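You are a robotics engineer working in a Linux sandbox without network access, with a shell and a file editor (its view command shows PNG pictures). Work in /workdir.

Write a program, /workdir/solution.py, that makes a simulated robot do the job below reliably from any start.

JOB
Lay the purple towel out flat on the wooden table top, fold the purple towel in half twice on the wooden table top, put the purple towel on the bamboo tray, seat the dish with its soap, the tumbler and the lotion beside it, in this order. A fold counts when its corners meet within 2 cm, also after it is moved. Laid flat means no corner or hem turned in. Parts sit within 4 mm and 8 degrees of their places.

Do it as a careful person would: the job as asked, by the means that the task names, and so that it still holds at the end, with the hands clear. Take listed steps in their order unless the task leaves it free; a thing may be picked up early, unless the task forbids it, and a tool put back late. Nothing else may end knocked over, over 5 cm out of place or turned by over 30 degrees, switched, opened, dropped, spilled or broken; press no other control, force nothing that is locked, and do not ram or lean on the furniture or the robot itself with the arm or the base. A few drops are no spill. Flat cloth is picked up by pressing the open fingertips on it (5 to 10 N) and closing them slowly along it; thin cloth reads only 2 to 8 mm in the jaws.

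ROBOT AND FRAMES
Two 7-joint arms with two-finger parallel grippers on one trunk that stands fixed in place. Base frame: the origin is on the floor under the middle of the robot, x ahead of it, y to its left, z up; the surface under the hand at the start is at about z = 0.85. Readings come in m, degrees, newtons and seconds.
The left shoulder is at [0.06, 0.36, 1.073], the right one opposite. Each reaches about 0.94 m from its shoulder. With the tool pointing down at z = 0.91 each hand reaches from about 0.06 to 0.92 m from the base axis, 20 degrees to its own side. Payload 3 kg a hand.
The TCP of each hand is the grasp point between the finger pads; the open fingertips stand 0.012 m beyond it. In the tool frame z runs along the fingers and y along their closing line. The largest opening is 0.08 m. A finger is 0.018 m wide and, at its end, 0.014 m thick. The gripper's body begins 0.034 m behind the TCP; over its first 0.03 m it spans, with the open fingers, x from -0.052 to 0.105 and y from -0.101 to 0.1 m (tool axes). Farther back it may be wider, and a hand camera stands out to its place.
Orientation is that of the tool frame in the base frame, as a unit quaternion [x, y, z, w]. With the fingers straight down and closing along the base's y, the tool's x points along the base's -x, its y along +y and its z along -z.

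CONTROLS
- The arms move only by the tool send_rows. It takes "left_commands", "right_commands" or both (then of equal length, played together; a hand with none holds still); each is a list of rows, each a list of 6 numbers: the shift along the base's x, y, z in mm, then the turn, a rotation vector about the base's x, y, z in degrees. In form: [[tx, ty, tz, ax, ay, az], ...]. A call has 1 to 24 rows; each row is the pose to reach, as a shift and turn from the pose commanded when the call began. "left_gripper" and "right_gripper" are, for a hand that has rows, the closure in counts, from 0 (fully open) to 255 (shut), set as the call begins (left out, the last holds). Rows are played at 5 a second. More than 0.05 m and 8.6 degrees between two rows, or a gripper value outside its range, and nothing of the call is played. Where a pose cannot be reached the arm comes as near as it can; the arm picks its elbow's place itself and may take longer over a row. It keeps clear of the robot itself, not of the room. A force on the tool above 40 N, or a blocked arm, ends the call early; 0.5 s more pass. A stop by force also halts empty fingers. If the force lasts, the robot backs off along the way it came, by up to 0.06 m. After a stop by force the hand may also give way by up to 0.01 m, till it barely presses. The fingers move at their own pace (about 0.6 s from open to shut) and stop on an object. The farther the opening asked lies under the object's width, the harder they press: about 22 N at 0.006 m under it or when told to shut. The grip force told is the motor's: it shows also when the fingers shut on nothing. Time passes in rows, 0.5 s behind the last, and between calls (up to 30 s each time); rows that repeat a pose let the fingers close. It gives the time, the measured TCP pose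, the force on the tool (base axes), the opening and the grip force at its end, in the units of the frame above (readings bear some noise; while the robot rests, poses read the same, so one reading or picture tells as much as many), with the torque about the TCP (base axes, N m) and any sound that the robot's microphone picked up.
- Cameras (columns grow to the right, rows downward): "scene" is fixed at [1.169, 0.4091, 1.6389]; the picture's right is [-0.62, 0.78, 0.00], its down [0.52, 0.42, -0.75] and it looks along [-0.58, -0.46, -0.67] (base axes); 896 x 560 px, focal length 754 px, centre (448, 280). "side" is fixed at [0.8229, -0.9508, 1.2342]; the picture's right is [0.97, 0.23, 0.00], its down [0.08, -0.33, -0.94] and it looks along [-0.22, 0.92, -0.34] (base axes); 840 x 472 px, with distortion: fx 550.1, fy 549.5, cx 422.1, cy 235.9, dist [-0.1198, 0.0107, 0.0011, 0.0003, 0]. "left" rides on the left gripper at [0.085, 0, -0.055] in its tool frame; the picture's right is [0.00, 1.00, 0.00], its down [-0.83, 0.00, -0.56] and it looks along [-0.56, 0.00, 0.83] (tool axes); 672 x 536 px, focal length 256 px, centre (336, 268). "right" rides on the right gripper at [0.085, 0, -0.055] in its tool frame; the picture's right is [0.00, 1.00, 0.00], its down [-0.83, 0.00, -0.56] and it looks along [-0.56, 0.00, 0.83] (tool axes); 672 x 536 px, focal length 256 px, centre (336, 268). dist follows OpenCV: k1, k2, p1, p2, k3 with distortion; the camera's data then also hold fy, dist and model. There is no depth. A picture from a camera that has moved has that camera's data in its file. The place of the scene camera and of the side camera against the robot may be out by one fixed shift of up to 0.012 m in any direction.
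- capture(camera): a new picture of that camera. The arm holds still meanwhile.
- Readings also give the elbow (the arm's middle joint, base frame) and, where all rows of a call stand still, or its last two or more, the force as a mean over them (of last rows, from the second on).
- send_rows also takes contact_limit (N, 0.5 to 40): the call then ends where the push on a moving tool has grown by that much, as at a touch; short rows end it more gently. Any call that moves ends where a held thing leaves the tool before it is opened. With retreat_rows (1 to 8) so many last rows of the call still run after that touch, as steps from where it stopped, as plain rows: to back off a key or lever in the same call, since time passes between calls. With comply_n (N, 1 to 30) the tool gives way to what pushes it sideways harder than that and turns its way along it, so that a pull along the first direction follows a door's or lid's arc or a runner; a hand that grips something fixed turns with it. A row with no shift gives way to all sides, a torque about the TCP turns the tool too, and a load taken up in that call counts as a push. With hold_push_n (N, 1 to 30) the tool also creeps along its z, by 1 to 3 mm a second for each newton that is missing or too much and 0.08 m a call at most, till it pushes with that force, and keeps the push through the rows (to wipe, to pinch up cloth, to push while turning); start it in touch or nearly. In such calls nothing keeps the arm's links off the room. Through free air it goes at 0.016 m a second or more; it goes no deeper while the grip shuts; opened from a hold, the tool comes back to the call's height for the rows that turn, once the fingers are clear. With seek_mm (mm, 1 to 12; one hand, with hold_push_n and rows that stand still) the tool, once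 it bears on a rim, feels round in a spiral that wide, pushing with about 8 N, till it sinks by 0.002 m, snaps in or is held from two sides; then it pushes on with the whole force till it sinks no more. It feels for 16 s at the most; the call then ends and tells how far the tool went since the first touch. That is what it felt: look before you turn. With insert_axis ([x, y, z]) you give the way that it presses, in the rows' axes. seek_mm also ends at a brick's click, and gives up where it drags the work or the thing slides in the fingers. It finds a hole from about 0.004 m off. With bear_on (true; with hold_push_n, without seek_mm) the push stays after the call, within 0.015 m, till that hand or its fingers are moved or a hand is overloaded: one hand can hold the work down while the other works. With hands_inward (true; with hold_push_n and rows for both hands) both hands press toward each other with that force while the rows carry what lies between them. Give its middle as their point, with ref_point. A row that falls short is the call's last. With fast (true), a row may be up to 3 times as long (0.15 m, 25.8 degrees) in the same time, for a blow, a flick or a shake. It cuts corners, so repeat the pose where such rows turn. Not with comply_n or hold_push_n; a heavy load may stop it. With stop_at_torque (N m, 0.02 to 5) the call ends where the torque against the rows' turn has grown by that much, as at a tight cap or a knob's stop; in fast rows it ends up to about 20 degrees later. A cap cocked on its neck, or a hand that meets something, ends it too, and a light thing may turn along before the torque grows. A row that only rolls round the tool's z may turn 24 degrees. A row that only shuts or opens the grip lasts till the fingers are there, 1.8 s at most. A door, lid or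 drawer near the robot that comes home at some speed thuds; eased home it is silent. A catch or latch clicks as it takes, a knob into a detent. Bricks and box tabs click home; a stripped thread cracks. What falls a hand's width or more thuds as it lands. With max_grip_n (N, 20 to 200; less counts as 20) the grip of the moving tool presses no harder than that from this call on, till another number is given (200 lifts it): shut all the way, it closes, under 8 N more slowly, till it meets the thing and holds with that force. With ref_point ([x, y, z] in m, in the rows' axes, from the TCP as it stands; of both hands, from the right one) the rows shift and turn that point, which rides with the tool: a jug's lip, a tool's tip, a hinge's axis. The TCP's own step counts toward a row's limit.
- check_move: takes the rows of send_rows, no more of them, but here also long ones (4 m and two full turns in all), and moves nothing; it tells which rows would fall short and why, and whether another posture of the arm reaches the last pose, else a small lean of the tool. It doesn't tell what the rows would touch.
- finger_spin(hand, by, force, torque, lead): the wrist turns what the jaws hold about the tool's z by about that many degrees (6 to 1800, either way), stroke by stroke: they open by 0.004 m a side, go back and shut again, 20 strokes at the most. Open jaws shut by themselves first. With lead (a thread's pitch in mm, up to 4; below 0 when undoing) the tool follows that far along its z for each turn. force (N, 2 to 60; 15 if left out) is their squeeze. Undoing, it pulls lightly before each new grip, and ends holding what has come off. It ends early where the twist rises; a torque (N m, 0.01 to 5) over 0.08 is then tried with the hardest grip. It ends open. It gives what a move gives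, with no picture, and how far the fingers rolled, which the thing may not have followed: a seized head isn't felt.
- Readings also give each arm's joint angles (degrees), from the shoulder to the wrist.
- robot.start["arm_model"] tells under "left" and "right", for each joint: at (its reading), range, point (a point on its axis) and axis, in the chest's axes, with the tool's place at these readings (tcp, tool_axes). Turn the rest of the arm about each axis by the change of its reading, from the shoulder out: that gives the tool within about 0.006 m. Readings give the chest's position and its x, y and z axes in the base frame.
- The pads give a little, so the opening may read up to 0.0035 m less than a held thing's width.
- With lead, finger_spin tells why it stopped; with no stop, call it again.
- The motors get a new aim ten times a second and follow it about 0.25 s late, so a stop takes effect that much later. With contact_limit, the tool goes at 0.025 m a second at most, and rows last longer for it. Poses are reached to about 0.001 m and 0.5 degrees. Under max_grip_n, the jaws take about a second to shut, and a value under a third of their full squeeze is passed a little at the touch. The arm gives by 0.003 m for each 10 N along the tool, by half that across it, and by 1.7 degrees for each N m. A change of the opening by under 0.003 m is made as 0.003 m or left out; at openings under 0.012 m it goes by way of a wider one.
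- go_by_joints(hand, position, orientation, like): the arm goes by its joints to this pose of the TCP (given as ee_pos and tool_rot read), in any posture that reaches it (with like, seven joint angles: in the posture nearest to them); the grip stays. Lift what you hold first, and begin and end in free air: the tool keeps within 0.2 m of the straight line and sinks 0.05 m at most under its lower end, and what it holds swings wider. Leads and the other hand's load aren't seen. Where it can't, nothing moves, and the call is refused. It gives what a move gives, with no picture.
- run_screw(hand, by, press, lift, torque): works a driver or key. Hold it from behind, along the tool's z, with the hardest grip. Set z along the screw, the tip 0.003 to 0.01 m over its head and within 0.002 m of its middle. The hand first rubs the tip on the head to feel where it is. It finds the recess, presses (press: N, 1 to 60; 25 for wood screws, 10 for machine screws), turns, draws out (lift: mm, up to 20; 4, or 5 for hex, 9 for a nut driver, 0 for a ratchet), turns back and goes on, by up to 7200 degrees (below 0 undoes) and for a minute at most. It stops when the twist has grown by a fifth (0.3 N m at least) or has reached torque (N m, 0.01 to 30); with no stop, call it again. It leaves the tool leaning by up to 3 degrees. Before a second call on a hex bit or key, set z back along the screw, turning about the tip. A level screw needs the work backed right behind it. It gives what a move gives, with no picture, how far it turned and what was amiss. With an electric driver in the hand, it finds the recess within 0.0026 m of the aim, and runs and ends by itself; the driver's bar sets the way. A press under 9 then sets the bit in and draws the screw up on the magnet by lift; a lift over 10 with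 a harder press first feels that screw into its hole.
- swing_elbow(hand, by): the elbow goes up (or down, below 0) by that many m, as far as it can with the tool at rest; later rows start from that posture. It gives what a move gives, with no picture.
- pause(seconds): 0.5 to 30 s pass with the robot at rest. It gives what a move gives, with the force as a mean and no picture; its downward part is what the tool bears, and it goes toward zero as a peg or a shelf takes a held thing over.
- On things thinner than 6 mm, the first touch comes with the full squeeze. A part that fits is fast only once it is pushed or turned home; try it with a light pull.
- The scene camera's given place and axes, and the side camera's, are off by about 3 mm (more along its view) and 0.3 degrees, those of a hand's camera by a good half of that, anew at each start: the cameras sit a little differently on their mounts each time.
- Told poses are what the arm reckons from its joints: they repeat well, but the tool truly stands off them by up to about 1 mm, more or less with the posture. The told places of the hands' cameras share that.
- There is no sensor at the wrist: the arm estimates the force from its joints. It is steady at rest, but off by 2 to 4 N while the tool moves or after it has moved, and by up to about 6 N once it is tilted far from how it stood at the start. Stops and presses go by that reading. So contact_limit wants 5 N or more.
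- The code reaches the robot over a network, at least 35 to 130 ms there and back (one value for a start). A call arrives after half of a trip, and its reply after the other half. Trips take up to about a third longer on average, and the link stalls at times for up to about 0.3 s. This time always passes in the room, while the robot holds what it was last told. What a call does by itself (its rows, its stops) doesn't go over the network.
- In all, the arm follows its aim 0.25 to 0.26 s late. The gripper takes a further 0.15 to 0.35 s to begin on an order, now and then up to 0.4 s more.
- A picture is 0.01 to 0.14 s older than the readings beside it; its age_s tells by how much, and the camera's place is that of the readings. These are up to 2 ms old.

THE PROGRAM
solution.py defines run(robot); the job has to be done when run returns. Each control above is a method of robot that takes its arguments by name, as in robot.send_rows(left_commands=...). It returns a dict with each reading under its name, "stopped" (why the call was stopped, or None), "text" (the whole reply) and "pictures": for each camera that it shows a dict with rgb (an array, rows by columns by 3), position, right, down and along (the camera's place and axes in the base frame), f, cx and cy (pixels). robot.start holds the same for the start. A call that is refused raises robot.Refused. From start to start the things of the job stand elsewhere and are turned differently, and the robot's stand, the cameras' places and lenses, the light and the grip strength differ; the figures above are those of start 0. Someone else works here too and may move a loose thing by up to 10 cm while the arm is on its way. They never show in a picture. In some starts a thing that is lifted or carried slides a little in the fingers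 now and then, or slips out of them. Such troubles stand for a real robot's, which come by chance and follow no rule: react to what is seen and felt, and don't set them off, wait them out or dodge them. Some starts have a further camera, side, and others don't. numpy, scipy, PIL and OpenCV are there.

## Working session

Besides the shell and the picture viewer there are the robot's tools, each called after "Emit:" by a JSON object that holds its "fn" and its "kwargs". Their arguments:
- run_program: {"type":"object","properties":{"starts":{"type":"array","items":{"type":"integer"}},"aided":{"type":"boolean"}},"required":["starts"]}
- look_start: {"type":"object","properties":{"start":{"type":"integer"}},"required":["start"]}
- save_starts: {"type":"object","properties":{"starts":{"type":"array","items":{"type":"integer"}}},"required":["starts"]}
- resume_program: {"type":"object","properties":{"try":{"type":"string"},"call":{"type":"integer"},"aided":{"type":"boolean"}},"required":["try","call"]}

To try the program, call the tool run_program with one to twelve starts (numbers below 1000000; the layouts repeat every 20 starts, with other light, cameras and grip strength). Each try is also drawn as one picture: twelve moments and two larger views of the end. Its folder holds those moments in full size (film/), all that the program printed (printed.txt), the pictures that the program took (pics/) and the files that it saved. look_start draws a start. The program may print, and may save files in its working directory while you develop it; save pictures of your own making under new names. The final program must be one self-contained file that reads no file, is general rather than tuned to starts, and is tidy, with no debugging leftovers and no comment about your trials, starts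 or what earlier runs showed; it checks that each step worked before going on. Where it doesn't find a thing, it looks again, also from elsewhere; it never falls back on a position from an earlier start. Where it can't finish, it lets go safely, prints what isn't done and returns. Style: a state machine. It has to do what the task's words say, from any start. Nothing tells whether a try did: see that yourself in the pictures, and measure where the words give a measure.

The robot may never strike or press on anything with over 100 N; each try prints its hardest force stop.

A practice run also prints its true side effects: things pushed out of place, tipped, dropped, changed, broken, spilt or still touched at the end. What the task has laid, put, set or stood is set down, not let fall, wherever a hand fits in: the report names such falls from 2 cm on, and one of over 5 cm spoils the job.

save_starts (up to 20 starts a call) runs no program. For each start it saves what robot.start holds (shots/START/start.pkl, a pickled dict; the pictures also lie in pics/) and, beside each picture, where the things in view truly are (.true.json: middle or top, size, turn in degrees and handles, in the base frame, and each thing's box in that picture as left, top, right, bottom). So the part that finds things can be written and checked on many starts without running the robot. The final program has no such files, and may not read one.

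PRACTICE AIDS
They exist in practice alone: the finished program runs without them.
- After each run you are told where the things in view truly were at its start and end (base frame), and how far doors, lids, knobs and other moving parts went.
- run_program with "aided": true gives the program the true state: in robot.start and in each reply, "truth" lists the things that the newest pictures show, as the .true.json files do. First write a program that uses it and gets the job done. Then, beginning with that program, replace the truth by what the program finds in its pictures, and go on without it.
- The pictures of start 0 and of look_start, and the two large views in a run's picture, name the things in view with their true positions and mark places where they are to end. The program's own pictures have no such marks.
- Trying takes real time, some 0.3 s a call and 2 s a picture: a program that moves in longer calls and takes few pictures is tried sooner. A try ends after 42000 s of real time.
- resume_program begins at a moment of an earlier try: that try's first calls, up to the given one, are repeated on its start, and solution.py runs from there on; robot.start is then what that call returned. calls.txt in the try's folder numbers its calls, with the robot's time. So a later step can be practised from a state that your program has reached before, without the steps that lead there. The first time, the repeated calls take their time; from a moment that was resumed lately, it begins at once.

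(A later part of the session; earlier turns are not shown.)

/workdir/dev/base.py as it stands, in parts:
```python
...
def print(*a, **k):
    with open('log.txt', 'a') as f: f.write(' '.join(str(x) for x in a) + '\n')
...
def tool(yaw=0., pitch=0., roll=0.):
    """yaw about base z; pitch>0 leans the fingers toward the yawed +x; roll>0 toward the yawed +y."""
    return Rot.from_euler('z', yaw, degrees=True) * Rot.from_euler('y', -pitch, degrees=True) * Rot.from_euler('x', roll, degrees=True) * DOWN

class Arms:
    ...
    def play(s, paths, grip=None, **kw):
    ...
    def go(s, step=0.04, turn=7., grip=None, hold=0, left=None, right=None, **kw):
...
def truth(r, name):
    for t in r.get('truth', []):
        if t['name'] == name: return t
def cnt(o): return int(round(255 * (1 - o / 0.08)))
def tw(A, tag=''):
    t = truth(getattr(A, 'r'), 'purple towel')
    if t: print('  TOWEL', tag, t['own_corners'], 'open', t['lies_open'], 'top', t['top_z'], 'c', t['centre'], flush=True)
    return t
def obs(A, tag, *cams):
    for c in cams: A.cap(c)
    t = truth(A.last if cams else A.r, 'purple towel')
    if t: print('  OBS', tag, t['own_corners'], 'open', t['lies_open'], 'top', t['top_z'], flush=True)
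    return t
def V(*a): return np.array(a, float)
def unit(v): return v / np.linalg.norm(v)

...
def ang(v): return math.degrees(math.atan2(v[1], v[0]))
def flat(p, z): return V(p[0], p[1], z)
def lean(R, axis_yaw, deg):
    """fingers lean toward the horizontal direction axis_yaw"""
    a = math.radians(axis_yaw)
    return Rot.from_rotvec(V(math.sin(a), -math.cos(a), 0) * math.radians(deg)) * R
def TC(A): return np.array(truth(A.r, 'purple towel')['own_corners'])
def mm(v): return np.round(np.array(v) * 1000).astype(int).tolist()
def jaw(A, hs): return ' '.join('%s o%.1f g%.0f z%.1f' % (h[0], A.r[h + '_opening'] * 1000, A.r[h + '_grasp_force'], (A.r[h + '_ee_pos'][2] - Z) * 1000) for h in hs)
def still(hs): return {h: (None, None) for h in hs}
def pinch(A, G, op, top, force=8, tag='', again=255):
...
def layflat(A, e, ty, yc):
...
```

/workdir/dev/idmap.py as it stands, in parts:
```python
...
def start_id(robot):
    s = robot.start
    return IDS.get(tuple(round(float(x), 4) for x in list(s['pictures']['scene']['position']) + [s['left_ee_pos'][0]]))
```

View /tmp/m.png

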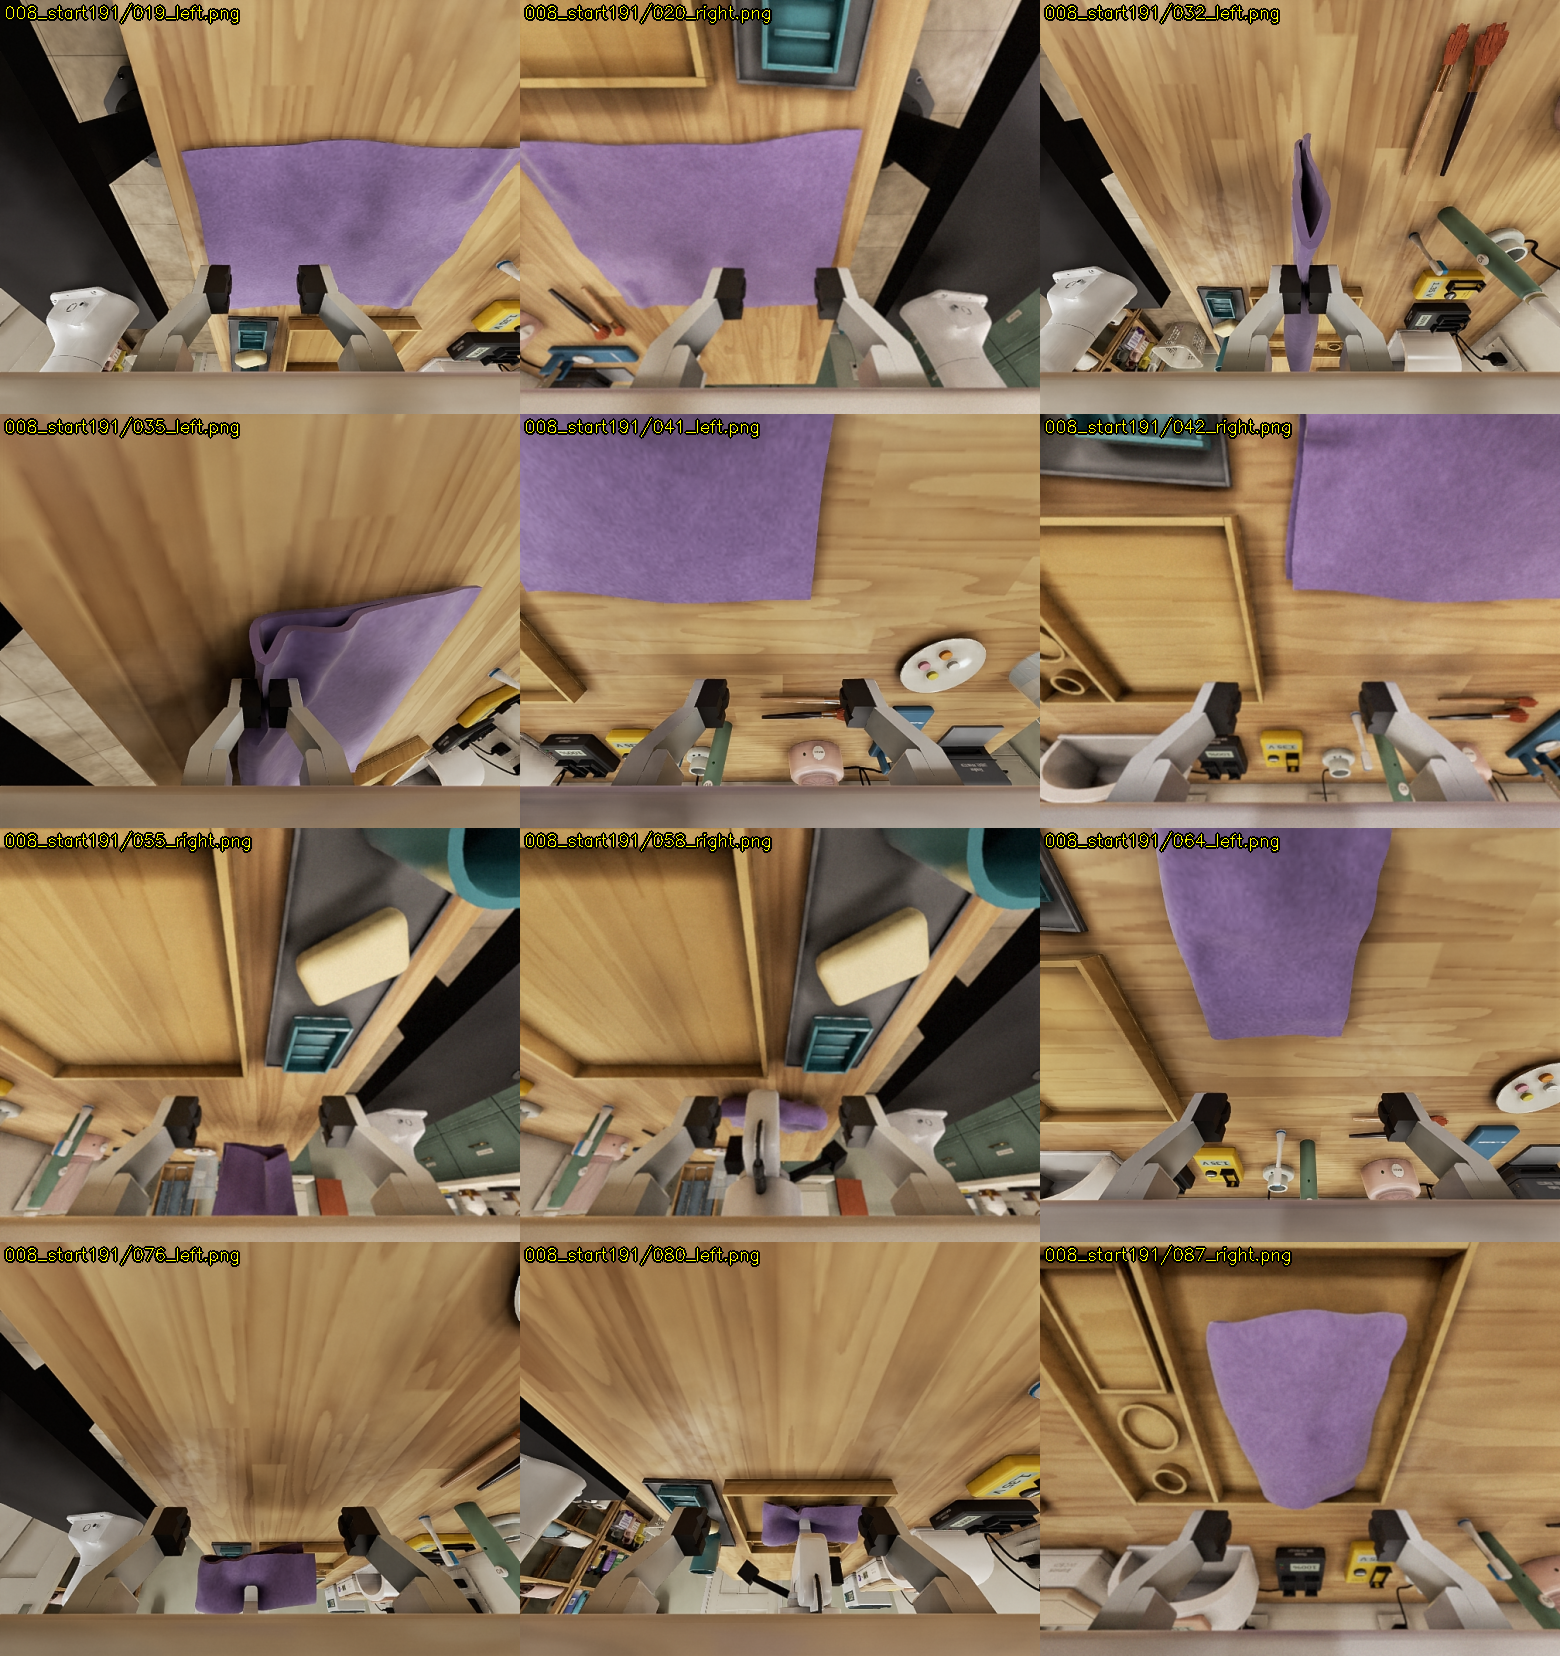

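```bash
cd /workdir
python3 - <<'E'
import json,glob,pickle
for s in range(20):
    t=json.load(open(f'shots/{s}/pics/000_scene.true.json'))
    t=t if isinstance(t,list) else t.get('things',t)
    allt={}
    for f in glob.glob(f'shots/{s}/pics/*.true.json'):
        j=json.load(open(f)); j=j if isinstance(j,list) else j.get('things',j)
        for x in j: allt[x['name']]=x
    T=allt['wooden table top']['top']; tw=allt.get('purple towel')
    print(s,'e %.3f ty %.3f'%(T[0]-.4,T[1]), tw and tw['own_corners'][1][:2], tw and tw['own_corners'][2][:2])
E
cat dev/kin.py; python3 -c "
import pickle;s=pickle.load(open('shots/11/start.pkl','rb'));import pprint;pprint.pprint(s['arm_model']['left'],width=200)"
```

```text
0 e 0.535 ty -0.300 [0.707, 0.143] [0.661, 0.422]
1 e 0.435 ty -0.150 [0.521, 0.206] [0.54, 0.489]
2 e 0.385 ty -0.300 [0.501, 0.082] [0.569, 0.357]
3 e 0.435 ty -0.200 [0.617, 0.193] [0.572, 0.473]
4 e 0.485 ty -0.150 [0.595, 0.204] [0.686, 0.472]
5 e 0.485 ty -0.100 [0.676, 0.282] [0.726, 0.561]
6 e 0.385 ty -0.150 [0.519, 0.306] [0.573, 0.584]
7 e 0.435 ty -0.250 [0.665, 0.199] [0.56, 0.462]
8 e 0.435 ty -0.150 [0.611, 0.291] [0.65, 0.571]
9 e 0.435 ty -0.150 [0.647, 0.29] [0.604, 0.57]
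10 e 0.435 ty -0.200 [0.618, 0.232] [0.573, 0.512]
11 e 0.385 ty -0.300 [0.601, 0.095] [0.553, 0.375]
12 e 0.535 ty -0.100 [0.686, 0.298] [0.738, 0.576]
13 e 0.385 ty -0.200 [0.517, 0.217] [0.599, 0.489]
14 e 0.485 ty -0.250 [0.659, 0.09] [0.614, 0.369]
15 e 0.435 ty -0.150 [0.591, 0.209] [0.604, 0.492]
16 e 0.485 ty -0.150 [0.642, 0.177] [0.673, 0.459]
17 e 0.535 ty -0.250 [0.734, 0.098] [0.737, 0.382]
18 e 0.385 ty -0.100 [0.611, 0.338] [0.543, 0.613]
19 e 0.435 ty -0.200 [0.631, 0.205] [0.676, 0.484]
import numpy as np
from scipy.spatial.transform import Rotation as Rot
class Kin:
    def __init__(s, start, h):
        m = start['arm_model'][h]
        s.q0 = np.radians(m['at']); s.lim = np.radians(m['range']); s.pt = np.array(m['point']) + start['chest position']
        s.ax = np.array(m['axis']); s.ax /= np.linalg.norm(s.ax, axis=1)[:, None]
        s.tcp = np.array(m['tcp']) + start['chest position']; s.R0 = Rot.from_quat(start[h + '_tool_rot']).as_matrix()
    def fk(s, q):
        R = np.eye(3); t = np.zeros(3); P = []; A = []
        for i in range(7):
            P.append(R @ s.pt[i] + t); A.append(R @ s.ax[i])
            Q = Rot.from_rotvec(s.ax[i] * (q[i] - s.q0[i])).as_matrix()
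            t = R @ (s.pt[i] - Q @ s.pt[i]) + t; R = R @ Q
        return R @ s.tcp + t, R @ s.R0, np.array(P), np.array(A)
    def ik(s, p, R, q=None):
        q = s.q0.copy() if q is None else q.copy()
        for _ in range(150):
            x, M, P, A = s.fk(q)
            e = np.r_[p - x, 0.3 * (R * Rot.from_matrix(M).inv()).as_rotvec()]
            if np.linalg.norm(e) < 2e-4: break
            J = np.r_[np.cross(A, x - P).T, 0.3 * A.T]
            d = J.T @ np.linalg.solve(J @ J.T + 1e-3 * np.eye(6), e)
            q = np.clip(q + d * min(1, 0.2 / np.abs(d).max()), s.lim[:, 0], s.lim[:, 1])
        return np.degrees(q), np.linalg.norm(e)
{'at': [18.6, 2.74, 6.22, 110.99, -0.38, 66.25, 24.93],
 'axis': [[0.0, 0.0, -1.0], [0.3189, 0.9478, 0.0], [-0.0453, 0.0152, -0.9989], [0.4196, 0.9077, -0.0052], [-0.8302, 0.386, 0.4022], [0.422, 0.9066, 0.0009], [-0.001, -0.0006, 1.0]],
 'point': [[0.06, 0.36, 0.0], [0.06, 0.36, 0.0], [0.0743, 0.3552, 0.3156], [0.1491, 0.3206, 0.3117], [0.4982, 0.1588, 0.2328], [0.4982, 0.1588, 0.2328], [0.5781, 0.1217, 0.1259]],
 'range': [[-164.0, 164.0], [-99.0, 99.0], [-164.0, 164.0], [6.0, 174.0], [-164.0, 164.0], [-33.0, 179.0], [-209.0, 119.0]],
 'slides': [False, False, False, False, False, False, False],
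 'tcp': [0.5782, 0.1218, 0.0259],
 'tool_axes': [[-1.0, 0.0006, -0.001], [0.0006, 1.0, 0.0006], [0.001, 0.0006, -1.0]]}
```

```bash
cd /workdir; cat > dev/p6.py <<'E'
def drape(A, hs, n, length, drag, end_h, ln=0, N=12):
    paths = {}
    for h in hs:
        p0 = A.p[h].copy(); R = A.R[h]; paths[h] = []
        z0 = p0[2]; z1 = Z + end_h
        for s in np.linspace(0, 1, N + 1)[1:]:
            q = p0 + n * (length + drag) * s
            q[2] = z0 + (z1 - z0) * np.interp(s, [0, 0.3, 0.9, 1], [0, 0.25, 0.97, 1])
            paths[h].append((q, lean(R, ang(-n), ln * s)))
    A.play(paths)
def spread(C): return int(1000 * max(np.linalg.norm((a - b)[:2]) for a in C for b in C))
def run(robot):
    A = Arms(robot); sid = start_id(robot); print('start', sid)
    T = truth(robot.start, 'wooden table top')['top']
    e = T[0] - 0.4; ty = T[1]; yc = ty + 0.30
    k = [11, 31, 51, 71, 91, 111, 131, 151, 171, 191, 211, 231].index(sid)
    layflat(A, e, ty, yc)
    op, inset, drag = 0.045, [0.025, 0.02][k % 2], 0.03
    C = TC(A); ml, mr = (C[2] + C[3]) / 2, (C[0] + C[1]) / 2; u = unit((ml - mr) * [1, 1, 0]); n = V(u[1], -u[0], 0); a = ang(u) - 90
    pinch(A, {'left': (ml - u * inset + n * 0.005, tool(a - 90)), 'right': (mr + u * inset + n * 0.005, tool(a + 90))}, op, 0.004, tag='F1 %s' % ((op, inset),))
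    w = np.linalg.norm((A.p['left'] - A.p['right'])[:2]) / 2
    A.go(step=0.03, **{h: (A.p[h] + [0, 0, 0.12], None) for h in B})
    X0 = e + 0.115 + 0.178 + drag
    A.go(step=0.03, hold=2, left=(V(X0, yc + w, Z + 0.215), tool(-90)), right=(V(X0, yc - w, Z + 0.215), tool(90)))
    drape(A, B, V(-1, 0, 0), 0.178, drag, 0.022)
    A.go(grip={h: cnt(0.06) for h in B}, **still(B))
    A.go(**{h: (A.p[h] + [-0.01, 0, 0.07], None) for h in B})
    A.go(grip={'left': 0}, left=(V(e + 0.2, yc, 0.98), tool(0)), right=(V(e + 0.22, yc - 0.28, 1.0), tool(60, -10)))
    C = np.array(obs(A, 'FOLD1', 'left', 'right')['own_corners']); print('ERR1', mm(C[3] - C[2]), mm(C[0] - C[1]))
    # turn the strip
    cl, cr = (C[2] + C[3]) / 2, (C[0] + C[1]) / 2; u = unit((cl - cr) * [1, 1, 0]); n = V(u[1], -u[0], 0); a = ang(u) - 90
    g = (cl + cr) / 2 - n * 0.085; f = [3, 5, 7][k % 3]
    A.go(left=(flat(g, Z + 0.024), tool(a)))
    A.go(hold_push_n=f, hold=4, **still(['left'])); z = A.p['left'][2]
    mid = V(e + 0.185, ty + 0.305, z); end = V(e + 0.165, ty + 0.225, z); g = flat(g, z); path = []
    for s in np.linspace(0, 1, 19)[1:]:
        q = g + (mid - g) * min(1, s * 4) + (end - mid) * max(0, (s - 0.65) / 0.35)
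        path.append((q, tool(a + (90 - a) * min(1, s / 0.9))))
    A.play({'left': path}, hold_push_n=f); print('turned', f, jaw(A, ['left']), A.r['left_wrist_force'])
    A.go(left=(A.p['left'] + [0, 0, 0.06], None))
    A.go(left=(V(e + 0.165, ty + 0.29, 1.0), tool(-90)), right=(V(e + 0.165, ty + 0.1, 1.0), tool(90)), turn=8.3)
    C = np.array(obs(A, 'TURNED', 'scene', 'left', 'right')['own_corners'])
    cl, cr = (C[2] + C[3]) / 2, (C[0] + C[1]) / 2; u = unit((cl - cr) * [1, 1, 0]); n = V(u[1], -u[0], 0); a = ang(n) - 90
    M = np.array([n, u, [0, 0, 1]]); print('ERRT', mm(M @ (C[3] - C[2])), mm(M @ (C[0] - C[1])), 'angle %.1f' % a, mm((cl + cr) / 2 - n * 0.085 - end))
    op, inset, ln, dl = [0.05, 0.06][k % 2], [0.018, 0.025][k // 2 % 2], [4, 10, 10][k // 4], [0.005, 0.009][k // 6]
    for i in range(2):
        C = TC(A); g = C.mean(0) - u * dl
        G = {'left': (g - n * inset, tool(a - 90, ln)), 'right': (g - n * (0.178 - 0.028), tool(a + 90, ln))}
        pinch(A, G, op, 0.009, force=9, tag='F2 %s' % ((op, inset, ln, dl),))
        if min(A.r[h + '_opening'] for h in B) > 0.0062: break
        A.go(hold_push_n=4, hold=3, grip={h: cnt(op) for h in B}, **still(B)); A.go(**{h: (A.p[h] + [0, 0, 0.04], None) for h in B})
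        print('  unpinched', mm(TC(A) - C)); op = min(0.08, op + 0.01)
    w = np.linalg.norm((A.p['left'] - A.p['right'])[:2]) / 2; y2 = ty + 0.235
    A.go(step=0.03, **{h: (A.p[h] + [0, 0, 0.1], None) for h in B})
    X0 = e + 0.15 + 0.15 + drag
    A.go(step=0.03, hold=2, left=(V(X0, y2 + w, Z + 0.19), tool(-90, ln)), right=(V(X0, y2 - w, Z + 0.19), tool(90, ln)))
    C = np.array(obs(A, 'hang2', 'left')['own_corners']); print('HANG2', jaw(A, B), mm(C - C[1]))
    drape(A, B, V(-1, 0, 0), 0.15, drag, 0.032); obs(A, 'laid2', 'left', 'right')
    A.go(grip={h: cnt(0.075) for h in B}, **still(B))
    A.go(**{h: (A.p[h] + [-0.01, 0, 0.07], None) for h in B})
    A.go(left=(V(e + 0.22, y2 + 0.1, 0.99), tool(-90)), right=(V(e + 0.22, y2 - 0.1, 0.99), tool(90)))
    t = obs(A, 'FOLD2', 'scene', 'left', 'right'); C = np.array(t['own_corners']); print('ERR2', mm(C - C[1]), spread(C), mm(np.array(t['centre']) - C.mean(0)), t['top_z'])
    cm = C.mean(0); var = k % 4; op, d, tilt = [(0.07, 0.045, 0), (0.06, 0.038, 0), (0.06, 0.022, 8)][k // 4]
    if var < 2: g, R, n, L = cm + [-0.075, -0.178 + d, 0], lean(tool(0), 90, tilt), V(0, -1, 0), 0.178
    else: g, R, n, L = cm + [-0.15 + d, -0.089, 0], lean(tool(90), 0, tilt), V(-1, 0, 0), 0.15
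    A.go(left=(V(e + 0.2, ty + 0.44, 0.99), tool(-90, -12)), right=(flat(g, 0.97), R), grip={'right': cnt(op)})
    pinch(A, {'right': (g, R)}, op, 0.02, force=10, tag='T %s' % ((var, op, d),))
    C1 = TC(A); print('  PINCHED', mm(C1 - C1[1]))
    tail = L - d - op / 2; bay = V(e + 0.28, ty - 0.0165, Z)
    if var == 3: n = V(0, -1, 0); R = tool(180)
    goal = bay + n * (tail + 0.01 - L / 2) + [0, 0, 0.04]
    if var == 0:
        A.go(step=0.02, right=(A.p['right'] + [0.01, -0.02, 0.045], None))
        A.go(step=0.02, right=(goal + [0, 0.12, 0.035], None), left=(V(e + 0.24, ty + 0.25, 0.99), None)); obs(A, 'up', 'left')
        A.go(step=0.02, right=(goal + [0, 0.02, 0.025], None)); A.go(step=0.01, right=(goal, None))
    else:
        A.go(step=0.02, right=(A.p['right'] + [0, 0, tail + 0.05] - n * 0.02 * (var != 3), None))
        A.go(step=0.03, hold=1, right=(goal - n * (tail + 0.0) + [0, 0, tail + 0.02], R), left=(V(e + 0.24, ty + 0.29, 0.99), None))
        C1 = np.array(obs(A, 'up', 'left')['own_corners']); print('  HANG3', mm(C1 - A.p['right']))
        drape(A, ['right'], n, tail, 0.0, 0.04, N=8)
    C1 = np.array(obs(A, 'down', 'left', 'right')['own_corners']); print('  DOWN3', jaw(A, ['right']), mm(C1 - C1[1]))
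    A.go(grip={'right': 0}, **still(['right']))
    A.go(right=(flat(bay, 1.0), None))
    t = obs(A, 'TRAY', 'scene', 'left', 'right'); C = np.array(t['own_corners']); print('ERR3', mm(C - C[1]), spread(C), mm(np.array(t['centre']) - bay), t['top_z'])
E
cat dev/base.py dev/idmap.py dev/p6.py > solution.py; python3 -c "import ast;ast.parse(open('solution.py').read())"
```

```text
(no output)
```

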